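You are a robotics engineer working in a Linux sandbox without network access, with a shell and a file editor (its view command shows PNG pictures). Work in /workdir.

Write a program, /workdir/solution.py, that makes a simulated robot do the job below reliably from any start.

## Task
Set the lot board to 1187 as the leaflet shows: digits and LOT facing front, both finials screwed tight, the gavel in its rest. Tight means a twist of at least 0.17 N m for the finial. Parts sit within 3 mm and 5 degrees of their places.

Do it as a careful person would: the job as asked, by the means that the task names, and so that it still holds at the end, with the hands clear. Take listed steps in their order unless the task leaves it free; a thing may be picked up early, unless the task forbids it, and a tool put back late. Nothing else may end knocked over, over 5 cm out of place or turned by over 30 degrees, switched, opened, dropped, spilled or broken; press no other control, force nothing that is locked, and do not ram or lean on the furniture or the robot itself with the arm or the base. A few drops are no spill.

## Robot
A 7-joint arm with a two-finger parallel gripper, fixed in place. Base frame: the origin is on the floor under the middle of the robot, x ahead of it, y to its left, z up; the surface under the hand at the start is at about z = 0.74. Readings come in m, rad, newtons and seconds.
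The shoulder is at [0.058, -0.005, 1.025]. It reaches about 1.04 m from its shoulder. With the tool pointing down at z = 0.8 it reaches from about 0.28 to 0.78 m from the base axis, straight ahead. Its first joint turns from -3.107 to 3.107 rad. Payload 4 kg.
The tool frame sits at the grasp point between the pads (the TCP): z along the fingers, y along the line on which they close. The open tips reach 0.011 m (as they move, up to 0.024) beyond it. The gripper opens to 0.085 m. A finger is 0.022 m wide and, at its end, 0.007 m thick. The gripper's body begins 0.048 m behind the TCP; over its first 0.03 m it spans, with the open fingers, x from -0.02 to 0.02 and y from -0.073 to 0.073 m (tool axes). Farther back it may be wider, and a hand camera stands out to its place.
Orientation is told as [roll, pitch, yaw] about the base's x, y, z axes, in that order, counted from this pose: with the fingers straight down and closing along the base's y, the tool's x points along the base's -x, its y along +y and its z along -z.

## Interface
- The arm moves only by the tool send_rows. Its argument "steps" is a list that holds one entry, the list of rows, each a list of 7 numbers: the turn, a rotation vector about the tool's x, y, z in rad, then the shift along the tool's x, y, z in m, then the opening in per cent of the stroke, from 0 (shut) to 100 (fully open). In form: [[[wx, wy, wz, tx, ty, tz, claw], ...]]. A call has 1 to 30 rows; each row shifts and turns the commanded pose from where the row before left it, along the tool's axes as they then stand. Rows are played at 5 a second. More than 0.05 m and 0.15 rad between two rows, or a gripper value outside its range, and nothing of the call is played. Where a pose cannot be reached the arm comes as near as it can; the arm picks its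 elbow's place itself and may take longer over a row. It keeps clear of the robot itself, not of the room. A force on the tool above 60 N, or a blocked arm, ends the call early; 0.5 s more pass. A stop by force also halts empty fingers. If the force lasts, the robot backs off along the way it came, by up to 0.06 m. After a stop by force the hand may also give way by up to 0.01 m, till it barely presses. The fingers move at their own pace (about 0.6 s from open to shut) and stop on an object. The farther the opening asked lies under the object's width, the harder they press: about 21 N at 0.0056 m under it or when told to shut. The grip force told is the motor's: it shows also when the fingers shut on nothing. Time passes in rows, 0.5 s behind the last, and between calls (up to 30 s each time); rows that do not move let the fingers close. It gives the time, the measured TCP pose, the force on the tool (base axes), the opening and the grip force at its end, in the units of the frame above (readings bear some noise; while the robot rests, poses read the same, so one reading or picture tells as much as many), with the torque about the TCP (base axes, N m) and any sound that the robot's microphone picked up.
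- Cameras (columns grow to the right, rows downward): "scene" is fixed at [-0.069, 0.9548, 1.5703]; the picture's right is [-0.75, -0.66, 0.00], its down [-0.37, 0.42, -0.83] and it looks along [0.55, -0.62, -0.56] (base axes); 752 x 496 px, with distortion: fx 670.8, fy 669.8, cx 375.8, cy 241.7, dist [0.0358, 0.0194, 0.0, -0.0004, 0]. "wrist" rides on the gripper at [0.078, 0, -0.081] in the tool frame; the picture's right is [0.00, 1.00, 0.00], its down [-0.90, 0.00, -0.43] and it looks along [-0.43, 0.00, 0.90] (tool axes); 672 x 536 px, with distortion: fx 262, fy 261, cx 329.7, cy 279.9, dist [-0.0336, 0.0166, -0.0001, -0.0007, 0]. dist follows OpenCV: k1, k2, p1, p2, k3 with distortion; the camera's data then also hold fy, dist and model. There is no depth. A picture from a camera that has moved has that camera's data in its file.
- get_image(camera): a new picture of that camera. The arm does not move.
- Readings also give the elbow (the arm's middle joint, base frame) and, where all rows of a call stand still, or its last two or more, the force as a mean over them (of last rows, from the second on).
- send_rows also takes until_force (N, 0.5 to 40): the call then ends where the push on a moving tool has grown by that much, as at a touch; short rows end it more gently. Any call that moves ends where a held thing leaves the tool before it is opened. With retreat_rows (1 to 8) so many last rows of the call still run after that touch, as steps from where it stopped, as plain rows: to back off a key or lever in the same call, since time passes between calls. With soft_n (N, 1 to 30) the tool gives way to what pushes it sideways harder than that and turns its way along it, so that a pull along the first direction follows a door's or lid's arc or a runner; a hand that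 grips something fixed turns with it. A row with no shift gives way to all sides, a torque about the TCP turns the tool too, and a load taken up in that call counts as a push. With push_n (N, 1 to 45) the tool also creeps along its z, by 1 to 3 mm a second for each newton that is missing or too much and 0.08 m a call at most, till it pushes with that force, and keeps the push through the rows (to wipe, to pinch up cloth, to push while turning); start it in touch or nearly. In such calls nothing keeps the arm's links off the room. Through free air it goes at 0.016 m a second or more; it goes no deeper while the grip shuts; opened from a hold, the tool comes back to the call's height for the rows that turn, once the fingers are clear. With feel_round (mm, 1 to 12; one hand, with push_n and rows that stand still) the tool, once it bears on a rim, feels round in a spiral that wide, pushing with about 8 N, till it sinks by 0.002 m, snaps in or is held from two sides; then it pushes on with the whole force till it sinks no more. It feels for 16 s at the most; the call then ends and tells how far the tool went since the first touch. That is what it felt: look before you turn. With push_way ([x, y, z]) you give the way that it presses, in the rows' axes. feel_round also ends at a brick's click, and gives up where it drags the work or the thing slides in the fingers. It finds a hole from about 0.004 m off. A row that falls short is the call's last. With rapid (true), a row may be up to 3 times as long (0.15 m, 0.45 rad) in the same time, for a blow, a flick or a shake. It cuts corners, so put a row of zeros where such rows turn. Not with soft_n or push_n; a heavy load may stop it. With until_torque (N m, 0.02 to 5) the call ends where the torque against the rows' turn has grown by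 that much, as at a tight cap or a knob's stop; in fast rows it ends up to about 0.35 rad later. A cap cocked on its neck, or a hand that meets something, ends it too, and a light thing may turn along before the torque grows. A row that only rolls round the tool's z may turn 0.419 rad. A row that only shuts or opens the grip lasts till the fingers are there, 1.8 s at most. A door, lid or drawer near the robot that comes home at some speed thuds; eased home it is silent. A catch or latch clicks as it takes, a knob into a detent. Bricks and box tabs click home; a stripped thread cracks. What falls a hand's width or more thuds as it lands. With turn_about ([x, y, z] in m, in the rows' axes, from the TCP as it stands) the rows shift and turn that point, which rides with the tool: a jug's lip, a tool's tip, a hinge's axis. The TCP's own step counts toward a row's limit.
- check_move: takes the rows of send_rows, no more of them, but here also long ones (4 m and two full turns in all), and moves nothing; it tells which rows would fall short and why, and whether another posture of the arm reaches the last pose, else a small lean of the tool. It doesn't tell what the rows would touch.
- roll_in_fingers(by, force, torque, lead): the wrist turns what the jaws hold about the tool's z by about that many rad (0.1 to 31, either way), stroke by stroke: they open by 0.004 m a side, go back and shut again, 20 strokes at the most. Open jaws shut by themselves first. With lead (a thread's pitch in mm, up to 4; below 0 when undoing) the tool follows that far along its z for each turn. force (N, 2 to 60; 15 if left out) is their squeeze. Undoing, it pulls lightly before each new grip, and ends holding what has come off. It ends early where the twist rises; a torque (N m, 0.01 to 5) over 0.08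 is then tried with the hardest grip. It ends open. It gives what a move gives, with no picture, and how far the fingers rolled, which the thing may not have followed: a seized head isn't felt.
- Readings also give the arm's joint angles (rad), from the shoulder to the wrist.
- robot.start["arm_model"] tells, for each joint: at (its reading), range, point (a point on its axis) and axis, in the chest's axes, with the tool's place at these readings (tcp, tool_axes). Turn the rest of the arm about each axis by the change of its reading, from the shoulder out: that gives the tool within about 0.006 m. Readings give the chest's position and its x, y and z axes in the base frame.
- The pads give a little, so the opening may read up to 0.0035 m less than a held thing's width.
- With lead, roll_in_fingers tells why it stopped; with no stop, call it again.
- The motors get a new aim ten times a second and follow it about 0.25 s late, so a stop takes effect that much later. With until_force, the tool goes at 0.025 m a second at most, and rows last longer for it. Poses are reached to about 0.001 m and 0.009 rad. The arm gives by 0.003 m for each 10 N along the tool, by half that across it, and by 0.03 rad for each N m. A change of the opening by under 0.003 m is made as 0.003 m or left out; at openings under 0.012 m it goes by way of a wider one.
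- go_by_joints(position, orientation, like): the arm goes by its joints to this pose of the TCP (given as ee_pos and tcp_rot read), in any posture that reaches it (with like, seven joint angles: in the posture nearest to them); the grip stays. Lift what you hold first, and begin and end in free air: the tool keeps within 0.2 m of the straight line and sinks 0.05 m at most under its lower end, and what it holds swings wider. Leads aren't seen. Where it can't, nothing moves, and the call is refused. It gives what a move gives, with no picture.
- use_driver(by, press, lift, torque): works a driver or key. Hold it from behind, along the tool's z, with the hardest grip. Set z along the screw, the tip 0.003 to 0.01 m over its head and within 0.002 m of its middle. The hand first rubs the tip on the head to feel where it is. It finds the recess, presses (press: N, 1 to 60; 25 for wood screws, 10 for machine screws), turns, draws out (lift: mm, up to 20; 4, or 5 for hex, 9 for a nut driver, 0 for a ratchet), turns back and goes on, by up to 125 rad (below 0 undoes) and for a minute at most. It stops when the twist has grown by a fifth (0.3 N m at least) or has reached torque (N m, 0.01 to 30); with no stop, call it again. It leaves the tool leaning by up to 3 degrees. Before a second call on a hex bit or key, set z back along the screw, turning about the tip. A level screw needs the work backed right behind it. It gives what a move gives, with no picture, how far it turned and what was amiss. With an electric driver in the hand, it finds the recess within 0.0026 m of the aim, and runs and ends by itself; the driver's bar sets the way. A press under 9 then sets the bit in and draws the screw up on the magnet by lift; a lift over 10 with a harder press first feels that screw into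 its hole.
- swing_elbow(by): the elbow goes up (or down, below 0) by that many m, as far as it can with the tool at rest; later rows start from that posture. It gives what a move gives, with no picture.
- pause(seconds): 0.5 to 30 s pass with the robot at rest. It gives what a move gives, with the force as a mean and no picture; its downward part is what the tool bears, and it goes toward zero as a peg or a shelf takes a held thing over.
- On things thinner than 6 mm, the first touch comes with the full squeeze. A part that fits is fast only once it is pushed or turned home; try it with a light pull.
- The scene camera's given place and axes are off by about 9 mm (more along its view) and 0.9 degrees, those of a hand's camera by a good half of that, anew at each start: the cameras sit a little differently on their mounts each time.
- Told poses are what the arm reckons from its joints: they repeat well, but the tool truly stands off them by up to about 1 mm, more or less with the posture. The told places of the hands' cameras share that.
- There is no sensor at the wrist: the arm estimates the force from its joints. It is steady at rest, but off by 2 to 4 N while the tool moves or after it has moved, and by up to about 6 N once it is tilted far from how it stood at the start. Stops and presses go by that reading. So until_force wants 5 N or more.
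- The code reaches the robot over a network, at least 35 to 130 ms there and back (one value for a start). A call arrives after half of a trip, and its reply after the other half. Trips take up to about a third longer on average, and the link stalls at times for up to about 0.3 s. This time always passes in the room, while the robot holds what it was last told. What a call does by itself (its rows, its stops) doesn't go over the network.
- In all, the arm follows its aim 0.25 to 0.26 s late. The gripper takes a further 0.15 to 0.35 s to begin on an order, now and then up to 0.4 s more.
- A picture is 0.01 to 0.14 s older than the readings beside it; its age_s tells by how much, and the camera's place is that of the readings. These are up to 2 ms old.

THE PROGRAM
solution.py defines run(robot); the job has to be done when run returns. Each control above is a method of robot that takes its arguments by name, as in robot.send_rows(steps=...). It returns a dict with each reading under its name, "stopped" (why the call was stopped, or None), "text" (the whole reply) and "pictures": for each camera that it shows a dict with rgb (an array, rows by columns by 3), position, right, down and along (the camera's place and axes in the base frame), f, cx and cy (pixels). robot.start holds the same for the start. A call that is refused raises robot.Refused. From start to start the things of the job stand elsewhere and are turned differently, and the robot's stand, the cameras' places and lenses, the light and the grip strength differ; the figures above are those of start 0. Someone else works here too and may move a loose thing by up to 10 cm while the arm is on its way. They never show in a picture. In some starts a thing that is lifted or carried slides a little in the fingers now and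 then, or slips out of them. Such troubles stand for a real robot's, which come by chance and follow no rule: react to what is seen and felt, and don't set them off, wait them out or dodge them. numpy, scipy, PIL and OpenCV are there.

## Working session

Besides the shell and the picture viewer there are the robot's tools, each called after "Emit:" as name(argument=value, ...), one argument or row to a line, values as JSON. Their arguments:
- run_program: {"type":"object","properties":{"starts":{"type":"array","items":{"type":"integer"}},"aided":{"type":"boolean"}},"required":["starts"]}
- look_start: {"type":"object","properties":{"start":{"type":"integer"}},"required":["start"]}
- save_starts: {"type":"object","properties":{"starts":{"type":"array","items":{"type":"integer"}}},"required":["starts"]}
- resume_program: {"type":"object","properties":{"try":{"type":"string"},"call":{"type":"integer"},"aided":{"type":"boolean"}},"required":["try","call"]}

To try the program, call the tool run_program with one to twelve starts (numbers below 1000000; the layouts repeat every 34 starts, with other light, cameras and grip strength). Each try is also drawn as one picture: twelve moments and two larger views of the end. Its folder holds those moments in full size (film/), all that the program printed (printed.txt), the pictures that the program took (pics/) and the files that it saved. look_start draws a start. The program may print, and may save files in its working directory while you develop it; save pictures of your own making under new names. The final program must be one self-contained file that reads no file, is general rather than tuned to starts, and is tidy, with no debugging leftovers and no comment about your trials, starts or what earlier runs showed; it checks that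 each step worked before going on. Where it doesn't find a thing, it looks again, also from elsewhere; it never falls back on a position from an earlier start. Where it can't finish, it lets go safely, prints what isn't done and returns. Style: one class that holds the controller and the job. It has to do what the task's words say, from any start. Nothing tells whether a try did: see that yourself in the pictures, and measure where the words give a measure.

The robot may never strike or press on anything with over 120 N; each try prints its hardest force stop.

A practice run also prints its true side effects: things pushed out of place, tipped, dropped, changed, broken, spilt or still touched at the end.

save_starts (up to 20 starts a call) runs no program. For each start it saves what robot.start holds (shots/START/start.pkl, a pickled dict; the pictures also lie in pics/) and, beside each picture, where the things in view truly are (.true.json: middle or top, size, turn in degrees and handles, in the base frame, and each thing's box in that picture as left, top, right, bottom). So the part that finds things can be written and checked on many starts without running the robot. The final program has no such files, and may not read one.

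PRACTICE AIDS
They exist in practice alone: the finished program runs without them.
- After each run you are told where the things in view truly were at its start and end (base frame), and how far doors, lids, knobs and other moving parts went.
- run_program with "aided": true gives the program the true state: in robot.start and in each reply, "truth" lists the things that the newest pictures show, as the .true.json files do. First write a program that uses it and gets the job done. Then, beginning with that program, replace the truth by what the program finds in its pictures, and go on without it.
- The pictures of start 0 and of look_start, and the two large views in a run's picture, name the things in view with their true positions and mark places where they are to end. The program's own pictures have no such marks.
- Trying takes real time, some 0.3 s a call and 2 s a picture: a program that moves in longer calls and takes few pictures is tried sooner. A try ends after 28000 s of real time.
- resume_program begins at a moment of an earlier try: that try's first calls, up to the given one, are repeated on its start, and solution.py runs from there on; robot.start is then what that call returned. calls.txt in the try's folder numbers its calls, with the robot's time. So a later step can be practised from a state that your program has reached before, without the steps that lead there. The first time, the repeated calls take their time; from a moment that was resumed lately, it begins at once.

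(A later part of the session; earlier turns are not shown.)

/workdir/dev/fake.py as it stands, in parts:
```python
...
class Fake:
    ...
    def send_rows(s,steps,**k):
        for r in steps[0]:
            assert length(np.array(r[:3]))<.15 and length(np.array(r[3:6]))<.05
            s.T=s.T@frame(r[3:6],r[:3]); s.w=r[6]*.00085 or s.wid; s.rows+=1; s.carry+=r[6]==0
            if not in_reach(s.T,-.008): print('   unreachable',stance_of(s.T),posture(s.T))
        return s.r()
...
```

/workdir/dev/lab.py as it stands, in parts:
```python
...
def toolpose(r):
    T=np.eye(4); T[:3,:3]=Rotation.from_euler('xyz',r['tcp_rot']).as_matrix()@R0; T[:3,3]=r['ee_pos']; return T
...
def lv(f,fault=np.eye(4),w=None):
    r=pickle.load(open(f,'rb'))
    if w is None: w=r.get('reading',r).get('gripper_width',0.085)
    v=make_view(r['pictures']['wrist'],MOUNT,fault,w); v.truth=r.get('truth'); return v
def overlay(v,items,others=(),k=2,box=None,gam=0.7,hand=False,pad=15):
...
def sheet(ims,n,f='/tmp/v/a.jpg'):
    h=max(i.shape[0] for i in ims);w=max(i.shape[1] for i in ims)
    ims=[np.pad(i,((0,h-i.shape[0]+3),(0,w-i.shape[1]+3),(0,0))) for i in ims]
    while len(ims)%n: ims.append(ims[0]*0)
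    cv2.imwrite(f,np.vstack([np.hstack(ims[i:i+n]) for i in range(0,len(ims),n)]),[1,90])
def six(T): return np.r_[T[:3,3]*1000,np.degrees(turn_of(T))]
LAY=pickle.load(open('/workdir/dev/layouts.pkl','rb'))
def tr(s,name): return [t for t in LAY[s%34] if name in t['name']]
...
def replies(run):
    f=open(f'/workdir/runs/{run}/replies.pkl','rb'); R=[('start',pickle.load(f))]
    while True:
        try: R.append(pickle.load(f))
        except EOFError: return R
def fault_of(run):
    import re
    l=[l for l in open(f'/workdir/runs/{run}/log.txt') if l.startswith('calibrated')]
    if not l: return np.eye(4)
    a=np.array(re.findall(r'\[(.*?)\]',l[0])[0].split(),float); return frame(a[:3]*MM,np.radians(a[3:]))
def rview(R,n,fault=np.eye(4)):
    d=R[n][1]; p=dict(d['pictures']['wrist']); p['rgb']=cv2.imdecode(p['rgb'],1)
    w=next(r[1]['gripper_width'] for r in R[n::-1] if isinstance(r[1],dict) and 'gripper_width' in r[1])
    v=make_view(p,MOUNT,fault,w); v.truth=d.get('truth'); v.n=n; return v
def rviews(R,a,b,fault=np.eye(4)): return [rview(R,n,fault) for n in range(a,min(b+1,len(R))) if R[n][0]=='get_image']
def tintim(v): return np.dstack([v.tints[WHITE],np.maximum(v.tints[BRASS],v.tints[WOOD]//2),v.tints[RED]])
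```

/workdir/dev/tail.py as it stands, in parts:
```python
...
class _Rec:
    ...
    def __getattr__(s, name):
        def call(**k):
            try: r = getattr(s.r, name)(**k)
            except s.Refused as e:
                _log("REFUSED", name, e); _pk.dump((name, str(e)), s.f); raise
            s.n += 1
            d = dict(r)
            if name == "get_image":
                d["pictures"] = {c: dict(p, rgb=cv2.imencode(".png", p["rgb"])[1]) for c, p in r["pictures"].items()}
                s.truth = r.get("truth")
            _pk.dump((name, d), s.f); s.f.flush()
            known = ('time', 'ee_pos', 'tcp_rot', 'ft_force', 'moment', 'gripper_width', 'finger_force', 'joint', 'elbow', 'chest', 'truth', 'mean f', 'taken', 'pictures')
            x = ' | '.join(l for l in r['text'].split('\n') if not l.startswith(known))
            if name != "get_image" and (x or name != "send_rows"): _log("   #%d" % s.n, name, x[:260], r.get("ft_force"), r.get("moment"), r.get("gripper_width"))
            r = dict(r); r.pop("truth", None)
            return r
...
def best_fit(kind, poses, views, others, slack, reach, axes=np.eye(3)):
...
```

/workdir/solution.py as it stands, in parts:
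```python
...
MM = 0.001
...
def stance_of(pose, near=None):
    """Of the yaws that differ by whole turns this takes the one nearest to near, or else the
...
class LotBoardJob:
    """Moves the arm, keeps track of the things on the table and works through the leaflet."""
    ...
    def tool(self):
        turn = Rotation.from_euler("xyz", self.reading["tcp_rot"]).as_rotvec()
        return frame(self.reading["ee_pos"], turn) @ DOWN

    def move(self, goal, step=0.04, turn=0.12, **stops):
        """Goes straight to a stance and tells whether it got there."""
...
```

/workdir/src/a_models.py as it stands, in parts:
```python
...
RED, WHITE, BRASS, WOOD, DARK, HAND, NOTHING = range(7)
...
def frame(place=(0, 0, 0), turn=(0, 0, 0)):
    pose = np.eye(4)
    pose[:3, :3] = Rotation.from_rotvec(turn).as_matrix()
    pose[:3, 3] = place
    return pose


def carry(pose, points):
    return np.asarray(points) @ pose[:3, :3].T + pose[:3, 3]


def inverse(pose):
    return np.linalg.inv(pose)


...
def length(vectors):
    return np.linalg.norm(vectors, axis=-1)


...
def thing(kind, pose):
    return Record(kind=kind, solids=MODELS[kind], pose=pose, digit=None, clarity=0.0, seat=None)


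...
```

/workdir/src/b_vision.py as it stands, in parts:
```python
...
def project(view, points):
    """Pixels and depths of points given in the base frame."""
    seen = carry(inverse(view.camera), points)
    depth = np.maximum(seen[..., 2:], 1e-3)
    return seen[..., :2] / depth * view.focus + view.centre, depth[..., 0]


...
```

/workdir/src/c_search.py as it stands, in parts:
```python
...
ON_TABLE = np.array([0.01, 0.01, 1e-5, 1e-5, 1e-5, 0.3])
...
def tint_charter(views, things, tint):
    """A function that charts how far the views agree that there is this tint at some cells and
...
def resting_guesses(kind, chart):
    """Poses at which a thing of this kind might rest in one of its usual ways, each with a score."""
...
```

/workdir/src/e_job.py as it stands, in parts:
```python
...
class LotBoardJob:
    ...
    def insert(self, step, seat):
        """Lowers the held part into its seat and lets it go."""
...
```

```bash
cd /workdir; awk '/DONE.*tile 2/{f=1} f' runs/011_start28/log.txt | cut -c1-200 | head -48; cat > /tmp/p.py <<'EOF'
import sys; sys.path.insert(0,'/workdir/dev')
from lab import *
run='011_start19'; R=replies(run); F=fault_of(run)
ims=[]
for n in (117,120,126,129):
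    v=rview(R,n,F); print(n,[(t['name'],t['centre'],t['tilt']) for t in v.truth if 'seven' in t['name'] or 'eight' in t['name']])
    ims.append(overlay(v,[],k=2,box=(170,100,490,400),gam=1))
sheet(ims,2)
EOF
rm -f /tmp/v/a.jpg; python3 /tmp/p.py
```

```text
DONE #84 tile 2 of 1187 t 154.8 real 342
      fit #90 study tile 0.78 [711.6 336.9 783.    0.    0.    3.1] d [-0.6 -0.6  0.   0.   0.  -0.2] ERR [-0.4  0.9  0. ] yaw -87.0 tilt 0
      fit #90 study tile 0.79 [711.4 336.9 783.7   0.2  -0.4   3.2] d [-0.1  0.   0.7  0.2 -0.4  0.1] ERR [-0.6  0.9  0.7] yaw -87.0 tilt 0
  studied #90 tile 8 0.92 [711.6 336.9 783.    0.    0.    3.1]
  plan tile 3 of 1187 grasp [ 0. -5. 32.] [ 0.    0.28 -0.96] gap 0.018 at [ 0.71  0.33  0.81 -1.52  0.28  0.02] to seat [ 0.57  0.02  0.83 -1.57  0.28  0.  ]
      fit #93 pick tile 0.81 [711.7 339.1 783.    0.    0.    3.1] d [ 0.3  2.1 -0.  -0.   0.  -0. ] ERR [-0.3  3.1  0. ] yaw -87.0 tilt 0
      move #95 True [712.  334.  814.9] err [-0.1  1.3  0.7  1.9  6.8 -1. ] [1.4, -1.6, -0.3] 0.0281
      move #97 True [712.  334.  854.9] err [ 0.2  1.   1.1  1.9  6.8 -1. ] [1.4, -0.1, -0.4] 0.01
  picked #97 0.01 25.6
      fit #101 measure_grip tile 0.64 [570.7  23.5 864.5   1.7  -0.1   0.1] d [-0.  -1.7  1.7  1.5 -0.   0. ] ERR [-0.3  2.5  2.5] yaw -90.0 tilt 0
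      fit #101 measure_grip tile 0.73 [570.7  22.2 864.2  -1.4  -0.1   0.1] d [ 0.  -2.9  6.3 -1.5 -0.  -0. ] ERR [-0.3  1.2  2.2] yaw -90.0 tilt 0
      fit #101 refit_board board 0.71 [530.1  50.9 740.    0.   -0.    0.1] d [ 0.2  0.1  0.3 -0.  -0.   0. ] ERR [0.1 0.9 0. ] yaw -90.0 tilt 0
      move #102 True [569.5  21.7 874.3] err [ 0.5  0.6 -0.9  0.9  1.5 -6.1] [1.5, -1.3, 1.2] 0.01
      fit #103 measure_grip tile 0.60 [569.7  25.1 841.5   1.6  -0.2   0.1] d [-0.  -0.  -0.8  1.6 -0.   0. ] ERR [-0.3  1.1  0.5] yaw -90.0 tilt 1
      fit #103 measure_grip tile 0.62 [569.7  24.3 840.5   0.8  -0.2   0.1] d [-0.  -0.9  3.1  0.8 -0.   0. ] ERR [-0.3  0.3 -0.5] yaw -90.0 tilt 1
      move #104 True [570.1  22.3 875.9] err [ 0.7  0.6 -1.2  1.   1.3 -5. ] [0.8, -0.5, -0.9] 0.01
      fit #105 measure_grip tile 0.61 [570.9  24.8 843.1   0.4  -0.    0.1] d [ 0.   0.1 -0.2  0.4 -0.   0. ] ERR [-0.1  1.8  1.1] yaw -90.0 tilt 0
      fit #105 measure_grip tile 0.66 [570.9  23.8 842.   -0.5  -0.    0.1] d [-0.  -0.9  3.8 -0.5 -0.   0. ] ERR [-0.1  0.8  0. ] yaw -90.0 tilt 0
      fit #105 measure_grip tile 0.67 [570.9  23.4 841.3  -0.7  -0.    0.1] d [-0.  -1.3  9.  -0.7 -0.   0. ] ERR [-0.1  0.4 -0.7] yaw -90.0 tilt 0
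      move #106 True [569.3  23.1 876.8] err [ 0.8  0.2 -1.3  3.2  6.8 -4.8] [0.9, -1.0, -1.6] 0.01
      fit #107 measure_grip tile 0.62 [570.2  25.3 843.4   0.4  -0.    0.1] d [ 0.   0.3  0.5  0.2 -0.   0. ] ERR [0.2 1.3 0.4] yaw -90.0 tilt 0
      fit #107 measure_grip tile 0.64 [570.2  24.5 842.4  -0.3  -0.    0.1] d [-0.  -0.5  4.5 -0.5 -0.   0. ] ERR [ 0.2  0.5 -0.6] yaw -90.0 tilt 0
      fit #107 measure_grip tile 0.74 [570.2  22.7 840.6  -2.1  -0.    0.1] d [ 0.  -2.3  8.7 -2.3  0.  -0. ] ERR [ 0.2 -1.3 -2.4] yaw -90.0 tilt 0
      move #108 True [569.3  24.  879.2] err [ 0.1  0.6 -1.3  1.1  5.3 -5.6] [0.6, -1.9, -1.0] 0.01
   #109 send_rows stopped in row 9: the force on the tool changed by as much as was asked; the commanded pose now lies on the row's line, as far along as the tool got [0.2, -3.1, 1.0] [0.13, 0.34, 0.4
      move #109 False [569.3  24.  835.2] err [ 0.4 -1.7 31.8  1.5  0.3 -3.6] [0.2, -3.1, 1.0] 0.01
      fit #111 measure_grip tile 0.62 [570.1  25.8 861.    0.1  -0.    0.1] d [ 0.   0.4  0.8  0.2 -0.  -0. ] ERR [ 0.1 -1.2 -2. ] yaw -90.0 tilt 2
      fit #111 measure_grip tile 0.51 [570.1  24.4 859.5  -1.2  -0.    0.1] d [ 0.  -0.9  4.4 -1.2  0.  -0. ] ERR [ 0.1 -2.6 -3.5] yaw -90.0 tilt 2
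      fit #111 measure_grip tile 0.40 [570.1  26.7 847.   -0.1  -0.    0. ] d [ 0.1  1.4 -2.1 -0.   0.  -0. ] ERR [  0.1  -0.3 -16. ] yaw -90.0 tilt 2
      fit #111 refit_board board 0.65 [530.3  50.9 740.1   0.   -0.    0.1] d [ 0.2  0.1  0.1 -0.  -0.   0. ] ERR [0.3 0.9 0.1] yaw -90.0 tilt 0
      move #112 True [569.8  23.6 877.3] err [ 0.5  0.2  0.3 -1.1  1.7 -0.9] [2.6, 0.2, 0.2] 0.01
      fit #113 measure_grip tile 0.78 [570.3  24.8 843.8  -0.1  -0.    0. ] d [ 0.  -0.1 -0.  -0.2  0.  -0. ] ERR [ 0.3 -1.2 -1.2] yaw -90.0 tilt 2
      fit #113 measure_grip tile 0.76 [570.3  24.5 843.1  -0.   -0.    0. ] d [ 0.1 -0.3  4.4 -0.1  0.  -0. ] ERR [ 0.3 -1.5 -1.9] yaw -90.0 tilt 2
   #114 send_rows stopped in row 8: the force on the tool changed by as much as was asked; the commanded pose now lies on the row's line, as far along as the tool got [2.2, -2.0, 1.6] [-0.16, 0.45, 0.
      move #114 False [569.8  23.6 833.3] err [ 0.5 -1.1 34.6 -1.1 -1.3 -0.9] [2.2, -2.0, 1.6] 0.01
      fit #116 measure_grip tile 0.83 [571.1  26.3 862.7   2.1  -0.1   0.1] d [-0.   1.6  1.3  2.1 -0.   0. ] ERR [ 0.1  0.3 -0.3] yaw -90.0 tilt 2
      fit #116 measure_grip tile 0.57 [571.2  23.9 860.4  -0.7  -0.    0. ] d [ 0.  -0.8  3.9 -0.7 -0.  -0. ] ERR [ 0.2 -2.1 -2.6] yaw -90.0 tilt 2
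      fit #116 measure_grip tile 0.45 [571.2  26.1 848.1  -0.   -0.    0. ] d [ 0.1  1.5 -2.3  0.   0.  -0. ] ERR [  0.2   0.1 -14.9] yaw -90.0 tilt 2
      fit #116 refit_board board 0.67 [530.3  50.8 740.1   0.   -0.    0.1] d [ 0.  -0.1  0.  -0.  -0.  -0. ] ERR [0.3 0.8 0.1] yaw -90.0 tilt 0
      move #117 True [569.6  22.3 876.3] err [ 0.1  1.6 -0.1  5.7  4.   5.6] [2.1, 0.8, 0.9] 0.01
      fit #118 measure_grip tile 0.60 [569.4  25.7 843.6   0.2   0.3   0.4] d [-0.   0.3  0.5  0.1 -0.   0. ] ERR [-0.6  0.7  0.6] yaw -90.0 tilt 1
      fit #118 measure_grip tile 0.62 [569.5  24.6 842.3  -0.8   0.3   0.4] d [ 0.  -0.7  4.3 -0.9 -0.  -0. ] ERR [-0.5 -0.4 -0.7] yaw -90.0 tilt 1
      move #119 True [570.4  21.7 875.9] err [-0.   1.4  0.1  2.2  0.8  3. ] [0.8, 1.0, -0.5] 0.01
      fit #120 measure_grip tile 0.63 [570.3  25.  843.7  -0.   -0.1  -0.1] d [-0.   0.2  0.2  0.1 -0.   0. ] ERR [-0.7  1.   0.7] yaw -90.0 tilt 0
      fit #120 measure_grip tile 0.64 [570.3  24.5 843.   -0.3  -0.1  -0.1] d [-0.  -0.3  4.4 -0.2 -0.   0. ] ERR [-0.7  0.5  0. ] yaw -90.0 tilt 0
      fit #120 measure_grip tile 0.72 [570.3  22.6 841.2  -2.3  -0.1  -0.1] d [ 0.  -2.2  8.6 -2.1  0.  -0. ] ERR [-0.7 -1.4 -1.8] yaw -90.0 tilt 0
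      move #121 True [570.6  22.6 877.9] err [ 0.   1.5 -0.2  7.5  0.   2.5] [0.4, 0.4, -1.7] 0.01
      fit #122 measure_grip tile 0.75 [570.8  24.7 843.1  -0.3  -0.1   0.4] d [ 0.1  0.1  0.5 -0.2  0.  -0. ] ERR [-0.2 -1.3 -1.9] yaw -90.0 tilt 2
117 [('number eight tile', [0.67, -0.026, 0.799], 0), ('number seven tile', [0.67, -0.078, 0.843], 0)]
120 [('number eight tile', [0.67, -0.026, 0.799], 0), ('number seven tile', [0.67, -0.077, 0.861], 0)]
126 [('number eight tile', [0.67, -0.026, 0.799], 0), ('number seven tile', [0.67, -0.079, 0.842], 0)]
129 [('number eight tile', [0.67, -0.026, 0.799], 0), ('number seven tile', [0.67, -0.079, 0.862], 1)]
```

View /tmp/v/a.jpg

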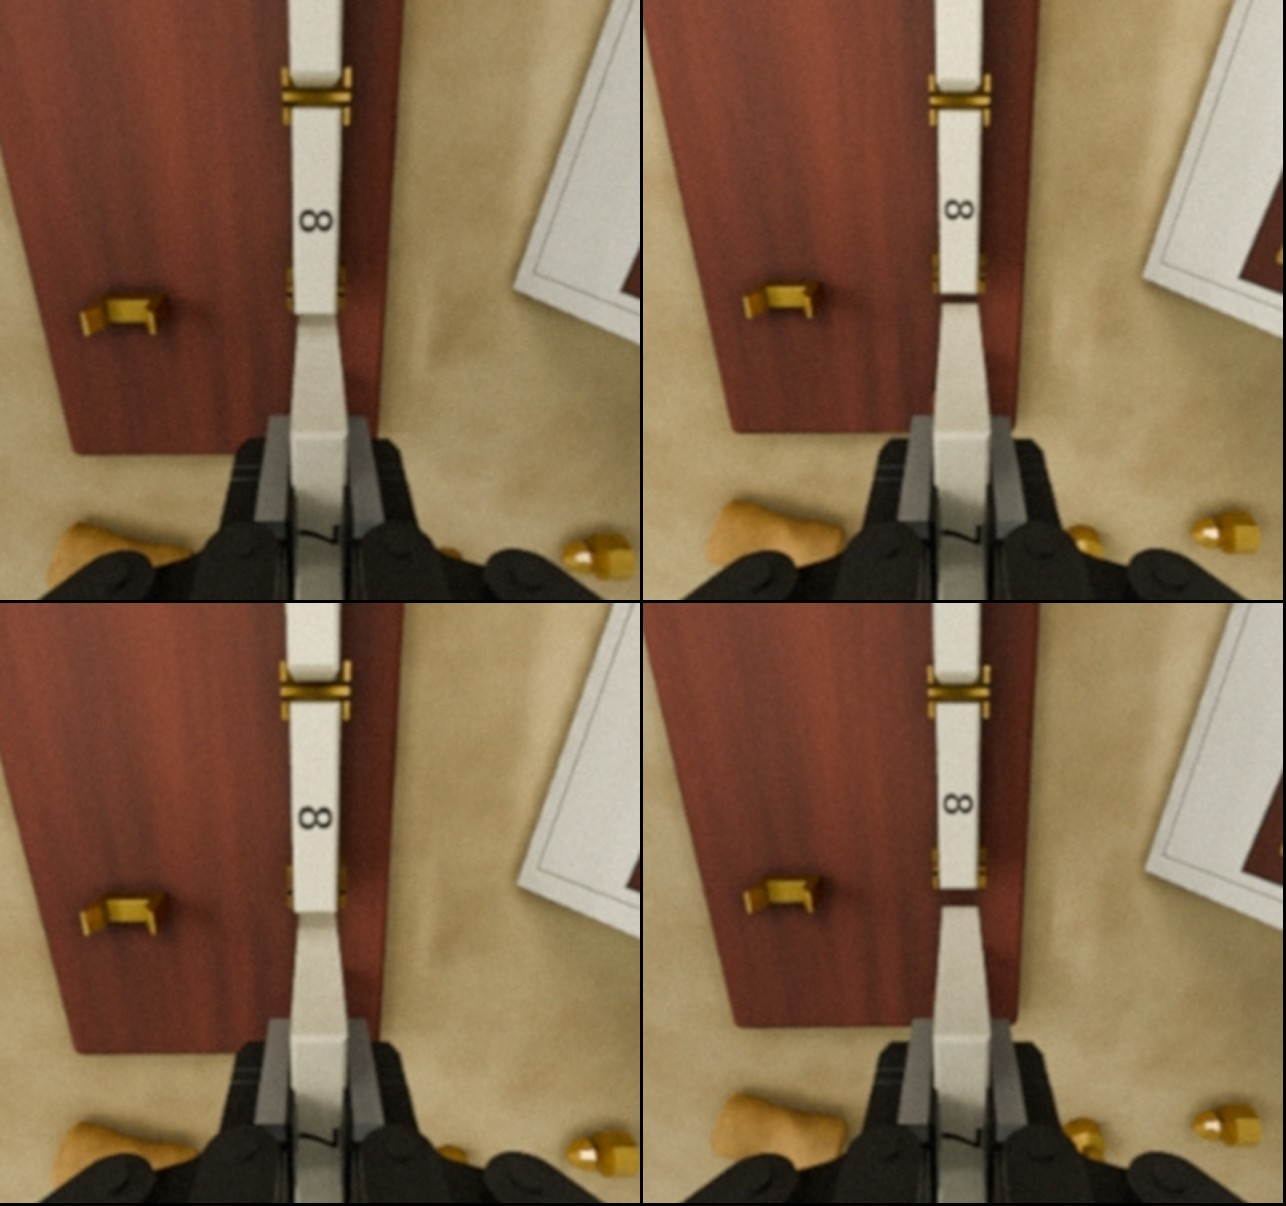

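```bash
cd /workdir; sed -n 112,120p runs/011_start19/calls.txt | cut -c1-200; cat > /tmp/exp.py <<'EOF'

np.set_printoptions(precision=2, suppress=True, linewidth=200)
def run(robot):
    j = LotBoardJob(robot); j.opening = 0
    base = j.stance.copy(); print(base)
    def probe(dx, dy):
        j.move(base + np.r_[dx * MM, dy * MM, 0, 0, 0, 0], step=0.005)
        f0 = np.array(j.reading["ft_force"]); m0 = np.array(j.reading["moment"]); p0 = (j.tool()[:3, 3] - base[:3]) * 1000
        ok = j.move(base + np.r_[dx * MM, dy * MM, -0.018, 0, 0, 0], step=0.002, until_force=8)
        print(dx, dy, ok, p0, (j.tool()[:3, 3] - base[:3]) * 1000, np.array(j.reading["ft_force"]) - f0, np.array(j.reading["moment"]) - m0)
        j.move(np.r_[j.stance[:2], base[2:]], step=0.005)
    for dx, dy in ((0, 0), (-1, 0), (-0.5, 0), (-1.5, 0), (0.5, 0), (1, 0), (-2, 0), (-3, 0), (-0.7, 1), (-0.7, -1), (-0.7, 2), (-0.7, -2), (-0.7, 3)):
        probe(dx, dy)
    r = robot.get_image(camera="wrist")
    print([(t["name"], t["centre"], t["tilt"]) for t in r["truth"] if "seven" in t["name"]])
EOF
cat src/*.py /tmp/exp.py > solution.py
```

```text
112 204.3 s send_rows
113 207.9 s send_rows
114 208.9 s send_rows
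115 209.0 s get_image
116 210.6 s send_rows
117 210.7 s get_image
118 213.1 s send_rows
119 215.7 s send_rows
120 215.7 s get_image
```

Emit:
resume_program(
  try="011_start19",
  call=117,
  aided=true,
)

```text
start 19: the program ran to its end; ended at 271 s after 40 calls; force stops 0; side effects: lb seven is still touched; picture: runs/012_start19/film.png
truly, at the start (base frame, m): number one tile middle [0.593, 0.288, 0.783], turned -84.0 degrees; number one tile middle [0.677, 0.224, 0.783], turned -91.0 degrees; number eight tile middle [0.679, 0.348, 0.783], turned -91.0 degrees; number seven tile middle [0.587, 0.35, 0.783], turned -84.0 degrees; header rail middle [0.686, -0.361, 0.755], turned -95.0 degrees; gavel middle [0.542, -0.302, 0.753], turned -110.0 degrees; finial middle [0.816, -0.216, 0.752], turned -1.0 degrees; finial middle [0.742, -0.232, 0.756], turned -115.0 degrees; lot board middle [0.63, 0.0, 0.808], turned -90.0 degrees
truly, at the end (base frame, m): number one tile middle [0.67, 0.078, 0.799], turned -90.0 degrees; number one tile middle [0.67, 0.026, 0.799], turned -90.0 degrees; number eight tile middle [0.67, -0.026, 0.799], turned -90.0 degrees; number seven tile middle [0.669, -0.075, 0.842], turned -90.0 degrees; header rail middle [0.686, -0.361, 0.755], turned -95.0 degrees; gavel middle [0.542, -0.302, 0.753], turned -110.0 degrees; finial middle [0.816, -0.216, 0.752], turned -1.0 degrees; lot board middle [0.63, 0.0, 0.808], turned -90.0 degrees; leaflet middle [0.884, 0.121, 0.873], turned -100.0 degrees; number four tile middle [0.599, 0.227, 0.783], turned -84.0 degrees; number three tile middle [0.678, 0.286, 0.783], turned -91.0 degrees; tile holder middle [0.678, 0.286, 0.751], turned -91.0 degrees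; tile holder middle [0.593, 0.288, 0.751], turned -84.0 degrees
[ 0.67 -0.08  0.87 -1.57  0.01 -0.01]
0 0 True [0.1 0.1 0.3] [  0.1   0.4 -18. ] [-0.3  0.   0.2] [-0.04  0.   -0.02]
-1 0 True [-1.5  0.7 -0.4] [ -0.6   0.1 -18.3] [ 0.2  0.  -0.3] [-0.01 -0.01  0.03]
-0.5 0 True [-0.8  0.3 -0.2] [ -0.5   0.3 -18. ] [ 0.1 -0.4 -1. ] [0.04 0.05 0.05]
-1.5 0 True [-1.8  0.7 -0.4] [ -0.9   0.5 -18.5] [ 0.7 -1.2 -0.5] [-0.14 -0.15  0.02]
0.5 0 False [-0.1  0.8 -0.2] [ 0.8  0.6 -8.7] [-1.9 -0.4  1.5] [-0.03 -0.24 -0.01]
1 0 False [ 1.  -0.2  0.7] [ 0.4  0.4 -9.1] [ 0.6 -0.2  0.4] [0.08 0.08 0.07]
-2 0 True [-1.9 -0.2  0.6] [ -0.9   0.1 -18.3] [ 1.7 -0.3  1.8] [ 0.06 -0.31  0.19]
-3 0 True [-2.7 -0.6  0.3] [ -1.   -0.2 -16.7] [4.1 1.1 2.2] [-0.22 -0.08  0.08]
-0.7 1 False [ 0.   0.5 -0.5] [ 0.4  0.1 -9.1] [-1.2 -0.5  1. ] [-0.06 -0.2   0.1 ]
-0.7 -1 True [-1.  -1.1  0. ] [ -0.5  -0.7 -18. ] [1.4 1.  0.6] [-0.15  0.11 -0.05]
-0.7 2 True [-0.7  2.3  0.3] [ -0.7   0.3 -16.7] [ 0.4 -2.8  2.4] [-0.17 -0.09  0.07]
-0.7 -2 True [-0.4 -2.6  0.8] [ -0.7  -1.1 -16.8] [1.9 2.3 1.7] [0.2  0.07 0.08]
-0.7 3 True [-0.3  2.3  0.4] [ -0.7   0.5 -17. ] [ 0.5 -1.5  3.7] [-0.31 -0.02  0.01]
[('number seven tile', [0.669, -0.075, 0.842], 1)]
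```

```bash
cd /workdir; cat > /tmp/exp.py <<'EOF'

np.set_printoptions(precision=2, suppress=True, linewidth=200)
def run(robot):
    j = LotBoardJob(robot); j.opening = 0
    base = j.stance.copy(); print(base)
    def show():
        r = robot.get_image(camera="wrist")
        print("   ", [(t["name"], t["centre"], t["tilt"]) for t in r["truth"] if "seven" in t["name"] or "board" in t["name"]])
    def probe(dx, dy):
        j.move(base + np.r_[dx * MM, dy * MM, 0, 0, 0, 0], step=0.005)
        ok = j.move(base + np.r_[dx * MM, dy * MM, -0.018, 0, 0, 0], step=0.002, until_force=8)
        print(dx, dy, ok, (j.tool()[:3, 3] - base[:3]) * 1000, j.reading["ft_force"], j.reading["time"])
        if not ok:
            j.reading = robot.send_rows(steps=[[[0] * 7] * 3], push_n=7, feel_round=3, push_way=(-j.tool()[2, :3]).tolist())
            print("   ", j.reading["text"].split("\n")[0][:300], (j.tool()[:3, 3] - base[:3]) * 1000, j.reading["ft_force"], j.reading["time"], j.reading["stopped"])
            j.stance = stance_of(j.tool(), base[3]); show()
        j.move(np.r_[j.stance[:2], base[2:]], step=0.005)
    for dx, dy in ((1, 0), (2.5, 0), (1.5, 2), (1, -3), (0, 4.5), (-4, 0), (4, -1)):
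        probe(dx, dy)
EOF
cat src/*.py /tmp/exp.py > solution.py
```

```text
(no output)
```

Emit:
resume_program(
  try="011_start19",
  call=117,
  aided=true,
)

```text
start 19: the program ran to its end; ended at 293 s after 33 calls; force stops 0; side effects: lb seven is still touched; picture: runs/013_start19/film.png
truly, at the start (base frame, m): number one tile middle [0.593, 0.288, 0.783], turned -84.0 degrees; number one tile middle [0.677, 0.224, 0.783], turned -91.0 degrees; number eight tile middle [0.679, 0.348, 0.783], turned -91.0 degrees; number seven tile middle [0.587, 0.35, 0.783], turned -84.0 degrees; header rail middle [0.686, -0.361, 0.755], turned -95.0 degrees; gavel middle [0.542, -0.302, 0.753], turned -110.0 degrees; finial middle [0.816, -0.216, 0.752], turned -1.0 degrees; finial middle [0.742, -0.232, 0.756], turned -115.0 degrees; lot board middle [0.63, 0.0, 0.808], turned -90.0 degrees
truly, at the end (base frame, m): number one tile middle [0.67, 0.078, 0.799], turned -90.0 degrees; number one tile middle [0.67, 0.026, 0.799], turned -90.0 degrees; number eight tile middle [0.67, -0.026, 0.799], turned -90.0 degrees; number seven tile middle [0.671, -0.078, 0.843], turned -90.0 degrees; header rail middle [0.686, -0.361, 0.755], turned -95.0 degrees; gavel middle [0.542, -0.302, 0.753], turned -110.0 degrees; finial middle [0.816, -0.216, 0.752], turned -1.0 degrees; finial middle [0.742, -0.232, 0.756], turned -115.0 degrees; lot board middle [0.63, 0.0, 0.808], turned -90.0 degrees; leaflet middle [0.884, 0.121, 0.873], turned -100.0 degrees; number four tile middle [0.599, 0.227, 0.783], turned -84.0 degrees; number three tile middle [0.678, 0.286, 0.783], turned -91.0 degrees; tile holder middle [0.678, 0.286, 0.751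], turned -91.0 degrees; tile holder middle [0.593, 0.288, 0.751], turned -84.0 degrees
[ 0.67 -0.08  0.87 -1.57  0.   -0.01]
1 0 True [  0.7   0.5 -17.7] [-2.9, -1.5, 1.3] 214.1
2.5 0 False [ 2.4  0.2 -6.2] [-1.2, -0.9, -0.5] 218.3
    time: 224.1 [ -0.3   0.1 -43.8] [-0.9, -1.3, 1.3] 224.1 stopped in row 3: it sank and bears again, or is held from two sides; the commanded pose is now the measured one
    [('number seven tile', [0.67, -0.078, 0.799], 0), ('lot board', [0.63, 0.0, 0.808], 0)]
1.5 2 False [ 1.5  1.6 -7.5] [-2.5, -1.3, 0.7] 229.7
    time: 236.4 [ -0.1   0.7 -43.9] [-1.0, -0.3, 0.0] 236.4 stopped in row 3: it sank and bears again, or is held from two sides; the commanded pose is now the measured one
    [('number seven tile', [0.67, -0.077, 0.799], 1), ('lot board', [0.63, 0.0, 0.808], 0)]
1 -3 False [ 1.5 -1.7 -7.1] [-1.4, -1.3, 1.1] 242.1
    time: 249.7 [  0.1   0.2 -43.9] [-1.2, 0.4, 0.7] 249.7 stopped in row 3: it sank and bears again, or is held from two sides; the commanded pose is now the measured one
    [('number seven tile', [0.67, -0.078, 0.799], 0), ('lot board', [0.63, 0.0, 0.808], 0)]
0 4.5 False [ 0.5  3.9 -4.1] [-1.9, -0.2, 0.5] 255.0
    time: 264.2 [ -0.9  -0.3 -43.9] [-1.9, -1.2, 1.8] 264.2 stopped in row 3: it sank and bears again, or is held from two sides; the commanded pose is now the measured one
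    [('number seven tile', [0.67, -0.078, 0.799], 1), ('lot board', [0.63, 0.0, 0.808], 0)]
-4 0 False [-2.   0.2 -7.3] [-0.4, 0.0, 0.4] 269.9
    time: 275.2 [  1.1  -0.1 -43.9] [-0.9, 0.2, 2.8] 275.2 stopped in row 3: it sank and bears again, or is held from two sides; the commanded pose is now the measured one
    [('number seven tile', [0.67, -0.078, 0.799], 1), ('lot board', [0.63, 0.0, 0.808], 0)]
4 -1 False [ 4.2 -0.5 -4. ] [-2.4, -0.5, 1.0] 280.4
    time: 289.9 [  0.6   0.4 -44. ] [-0.8, -0.6, 1.4] 289.9 stopped in row 3: it sank and bears again, or is held from two sides; the commanded pose is now the measured one
    [('number seven tile', [0.67, -0.077, 0.799], 0), ('lot board', [0.63, 0.0, 0.808], 0)]
```

```bash
cd /workdir; cat > /tmp/p.py <<'EOF'
import sys; sys.path.insert(0,'/workdir/dev')
from lab import *
import re
for run in sorted(os.listdir('runs')):
    if not run.startswith(('009','011')) or not os.path.exists(f'runs/{run}/replies.pkl'): continue
    R=replies(run); last=None; prev=None
    out=[]
    for n,(name,d) in enumerate(R):
        if isinstance(d,dict) and 'ee_pos' in d and name!='get_image': last=d
        if name=='get_image' and d.get('truth') and last['finger_force']>5 and last['gripper_width']>0.005:
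            T=toolpose(last); t=min(d['truth'],key=lambda t:length(np.array(t['centre'])-T[:3,3]))
            rel=carry(inverse(T),t['centre'])*1000
            if prev and prev[0]==t['name'] and n-prev[2]<8 and length(rel-prev[1])>2.5 or t['tilt']>2: out.append((n,t['name'],rel.round(0),t['tilt'],None if not prev else prev[1].round(0)))
            elif (not prev or n-prev[2]>=8) and 'tile' in t['name']: out.append((n,rel.round(0)))
            prev=(t['name'],rel,n)
    print(run,*out[:12])
EOF
python3 /tmp/p.py; ls runs/007_start20 runs/007_start20/pics | head -20
```

```text
009_start3 (47, array([ 0.,  0., 31.])) (72, array([-2., -1., 32.])) (100, array([-2.,  0., 31.])) (131, array([ 1., -0., 32.])) (682, 'gavel', array([-52.,   0.,  22.]), 3, array([-52.,  -1.,  23.])) (757, 'gavel', array([-52.,   0.,  23.]), 3, array([-52.,   0.,  22.])) (1176, 'gavel', array([-51.,   0.,  23.]), 3, array([-52.,  -0.,  21.]))
009_start8 (46, array([ 1.,  0., 31.])) (74, array([-1., -0., 31.])) (100, array([-0.,  0., 31.]))
011_start0 (46, array([ 1.,  0., 29.])) (118, array([-3., -0., 33.])) (141, array([-6.,  0., 33.])) (169, array([-1.,  0., 30.]))
011_start1 (47, array([-0.,  0., 32.])) (76, array([ 1., -0., 30.])) (106, array([-3.,  0., 32.])) (127, array([-1.,  1., 30.]))
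011_start10 (47, array([-1., -0., 31.])) (72, array([-1., -1., 31.])) (95, array([-8., -1., 30.]))
011_start19 (44, array([-3., -0., 31.])) (69, array([-1., -1., 32.])) (94, array([-3.,  0., 33.])) (115, array([-0., -0., 31.])) (144, 'number seven tile', array([-0.,  0., 31.]), 3, array([-1.,  0., 30.])) (146, 'number seven tile', array([-1., -0., 31.]), 3, array([-0.,  0., 31.])) (148, 'number seven tile', array([-0., -0., 31.]), 3, array([-1., -0., 31.])) (150, 'number seven tile', array([-0., -0., 31.]), 3, array([-0., -0., 31.])) (156, 'number seven tile', array([-0., -0., 31.]), 3, array([-0., -0., 31.]))
011_start21 (44, array([-1., -0., 30.])) (69, array([ 1., -1., 30.])) (92, array([ 0., -0., 29.])) (115, array([-1., -0., 31.]))
011_start22 (46, array([-1., -1., 41.])) (67, array([-1.,  1., 31.])) (90, array([-6.,  0., 31.])) (115, array([-2., -0., 37.]))
011_start28 (46, array([-1., -0., 31.])) (67, array([-1.,  0., 36.])) (101, array([-8.,  1., 32.])) (131, 'number eight tile', array([-8.,  0., 31.]), 3, array([-9.,  1., 32.])) (134, 'number eight tile', array([-9.,  0., 32.]), 3, array([-8.,  0., 31.])) (146, 'number eight tile', array([-8., -0., 31.]), 3, array([-9.,  0., 32.]))
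011_start4 (44, array([-0., -0., 31.])) (69, array([ 1., -0., 30.])) (96, array([ 1., -0., 26.])) (110, 'number eight tile', array([ 1.,  0., 26.]), 3, array([ 1.,  1., 26.])) (125, 'number eight tile', array([ 1., -0., 26.]), 3, array([ 0., -0., 26.])) (127, 'number eight tile', array([ 1., -0., 27.]), 3, array([ 1., -0., 26.])) (149, array([ 0.,  0., 31.]))
011_start6 (46, array([-0., -0., 30.])) (69, array([-2.,  0., 31.])) (94, array([-1., -1., 31.])) (115, array([-1.,  0., 30.]))
011_start8 (45, array([ 1., -0., 31.])) (70, array([ 1., -0., 38.])) (93, array([-2.,  0., 30.])) (114, array([ 1.,  0., 30.]))
runs/007_start20:
calls.txt
fa.pkl
fc.pkl
fd.pkl
fe.pkl
ff.pkl
film
film.png
ga.pkl
gb.pkl
gc.pkl
gd.pkl
ge.pkl
gf.pkl
hand0.pkl
hand1.pkl
hand2.pkl
pics
printed.txt
```

```bash
cd /workdir; cat > /tmp/p.py <<'EOF'
import sys; sys.path.insert(0,'/workdir/dev')
from lab import *
run='011_start19'; R=replies(run); F=fault_of(run)
V=rviews(R,160,179,F); print([v.n for v in V])
t=thing('tile',frame((.411,-.008,.775)))
ims=[]
for v in V:
    im=overlay(v,[t],k=0.7,gam=1); ims.append(im)
sheet(ims,3)
print(best_fit('tile',[t.pose],V,[],ON_TABLE,8)[0])
ch=tint_charter(V,[],WHITE)
for s,p in resting_guesses('tile',ch): print(round(s,2),six(p))
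EOF
rm -f /tmp/v/a.jpg; python3 /tmp/p.py
```

```text
[163, 165, 167, 169, 171, 173, 175, 177, 179]
0.15444444101018753
0.58 [676. 288. 783.   0.   0.   0.]
0.57 [ 596.  230.  783.   -0.   -0. -170.]
0.45 [410.  -6. 783.   0.   0.   0.]
0.35 [862. 572. 783.   0.   0.  90.]
0.32 [670. -30. 783.   0.   0.   0.]
0.31 [ 668.   78.  783.   -0.   -0. -170.]
0.31 [668.  24. 783.   0.   0.   0.]
0.3 [804. -76. 783.   0.   0.  60.]
0.46 [676. 288. 775.   0.   0.   0.]
0.43 [ 596.  230.  775.   -0.   -0. -170.]
0.37 [408.  -6. 775.   0.   0.   0.]
0.34 [868. 574. 775.   0.   0.  90.]
0.32 [796. -74. 775.   0.   0.  50.]
0.3 [772. -58. 775.   0.   0.  60.]
0.29 [828. 230. 775.   0.   0.  40.]
0.27 [788.  44. 775.   0.   0.  60.]
0.34 [882.   582.   763.    69.28 -69.28 -69.28]
0.34 [776.   -64.   763.    83.72  39.04  39.04]
0.3 [812.   312.   763.    89.   -15.69 -15.69]
0.3 [804.   212.   763.    89.   -15.69 -15.69]
0.29 [834.   336.   763.    69.28  69.28  69.28]
0.25 [818.   238.   763.    77.6   54.34  54.34]
0.24 [856.   582.   763.    69.28 -69.28 -69.28]
0.23 [774.   -32.   763.    10.68 122.05 122.05]
0.35 [780.   -44.   745.    80.18  61.52 -80.18]
0.33 [824.   210.   745.    80.18  61.52 -80.18]
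0.33 [842.   308.   745.   -58.11  75.73  58.11]
0.32 [808.   112.   745.    80.18  61.52 -80.18]
0.27 [928. 306. 745.   0.  90.   0.]
0.27 [586. 604. 745.   0.  90.   0.]
0.25 [790.    14.   745.    80.18  61.52 -80.18]
0.25 [786. 604. 745.   0.  90.   0.]
0.34 [768.   -34.   769.   -58.11  75.73  58.11]
0.33 [792.   112.   769.   -58.11  75.73  58.11]
0.31 [804.   218.   769.   -58.11  75.73  58.11]
0.3 [818.   312.   769.   -58.11  75.73  58.11]
0.28 [778.    16.   769.   -58.11  75.73  58.11]
0.24 [784.    52.   769.   -69.28  69.28  69.28]
0.24 [806. 600. 769.   0.  90.   0.]
0.23 [578. 600. 769.   0.  90.   0.]
```

View /tmp/v/a.jpg

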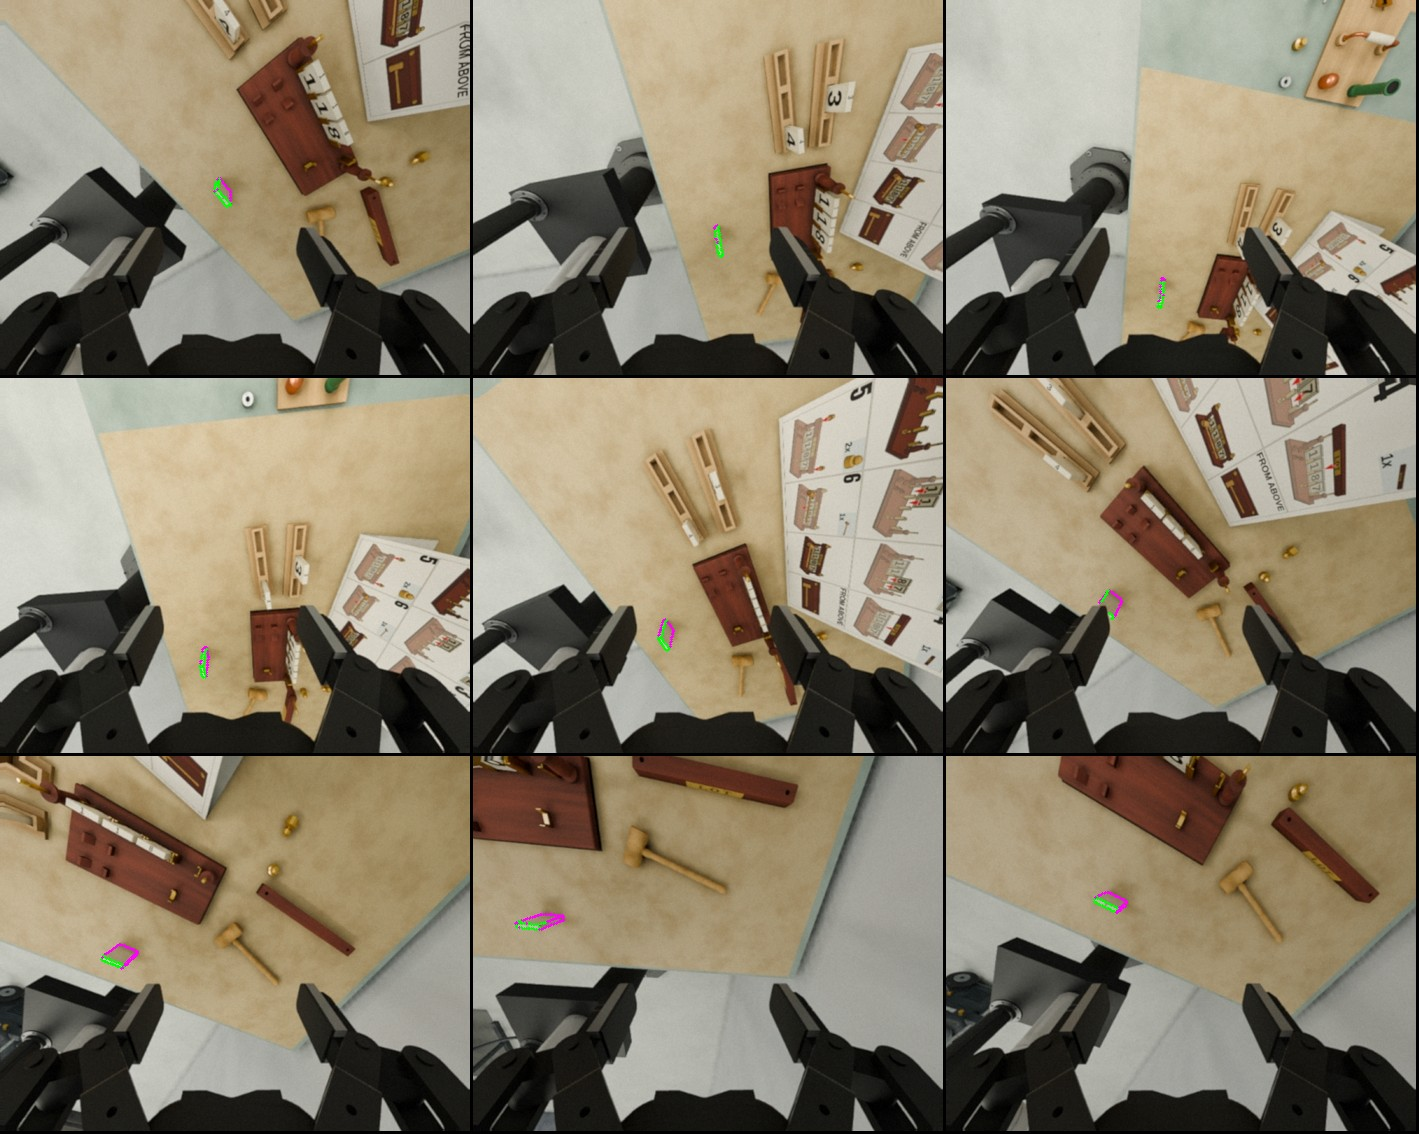

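```bash
cd /workdir; cat > /tmp/p.py <<'EOF'
import sys; sys.path.insert(0,'/workdir/dev')
from lab import *
ims=[]
for run,a,b,T,sel in (('011_start19',160,179,frame((.411,-.008,.775)),(0,4,6,7,8)),('011_start10',191,209,frame((.448,-.008,.775),Z*np.radians(63)),(0,3,5,7,8))):
    R=replies(run); F=fault_of(run); V=rviews(R,a,b,F)
    print(best_fit('tile',[T],V,[],ON_TABLE,8)[0],[round(best_fit('tile',[T],[v],[],ON_TABLE/5,3)[0],2) for v in V])
    row=[];row2=[]
    for k in sel:
        v=V[k]; c=project(v,T[:3,3])[0].astype(int); box=(max(c[0]-45,0),c[1]-45,max(c[0]-45,0)+90,c[1]+45)
        row.append(overlay(v,[],k=3,box=box,gam=1)); row2.append(cv2.resize(tintim(v)[box[1]:box[3],box[0]:box[2]],None,fx=3,fy=3))
        print(k,v.rgb[c[1],c[0]],v.rgb[c[1]+25,c[0]+25])
    ims+=row+row2
sheet(ims,5)
EOF
rm -f /tmp/v/a.jpg; python3 /tmp/p.py
```

```text
0.15444444101018753 [np.float64(0.24), np.float64(0.41), np.float64(0.43), np.float64(0.13), np.float64(0.06), np.float64(0.0), np.float64(0.09), np.float64(0.16), np.float64(0.23)]
0 [150. 134. 104.] [165. 147. 109.]
4 [159.25 143.72 108.35] [183.57 165.39 126.92]
6 [159.67 143.41 110.47] [181.42 162.78 127.77]
7 [152.29 138.39 107.52] [174.94 159.26 128.47]
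8 [145.84 132.22 103.52] [161.98 144.62 110.39]
0.32303209978033776 [np.float64(0.51), np.float64(0.11), np.float64(0.1), np.float64(0.06), np.float64(0.1), np.float64(0.31), np.float64(0.55), 0.0, np.float64(0.67)]
0 [177. 165. 146.] [169. 152. 119.]
3 [159.68 149.78 129.12] [45.86 46.25 45.14]
5 [169.37 159.76 140.63] [152.66 132.42  98.39]Traceback (most recent call last):
  File "/tmp/p.py", line 10, in <module>
    row.append(overlay(v,[],k=3,box=box,gam=1)); row2.append(cv2.resize(tintim(v)[box[1]:box[3],box[0]:box[2]],None,fx=3,fy=3))
               ~~~~~~~^^^^^^^^^^^^^^^^^^^^^^^^
  File "/workdir/dev/lab.py", line 29, in overlay
    im=cv2.resize((255*(v.rgb[y0:y1,x0:x1,::-1]/255)**gam).astype(np.uint8),None,fx=k,fy=k,interpolation=cv2.INTER_CUBIC)
cv2.error: OpenCV(4.12.0) /io/opencv/modules/imgproc/src/resize.cpp:4208: error: (-215:Assertion failed) !ssize.empty() in function 'resize'
```

View /tmp/v/a.jpg

```text
The path /tmp/v/a.jpg does not exist. Please provide a valid path.
```

```bash
cd /workdir; sed -i 's/(0,3,5,7,8)/(0,1,2,4,5)/' /tmp/p.py; python3 /tmp/p.py | tail -5
```

```text
0 [177. 165. 146.] [169. 152. 119.]
1 [158.53 148.27 128.04] [144.39 125.06  91.57]
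2 [170.52 159.68 142.43] [135.78 138.27 137.35]
4 [166.98 156.51 136.08] [170.42 153.14 122.13]
5 [169.37 159.76 140.63] [152.66 132.42  98.39]
```

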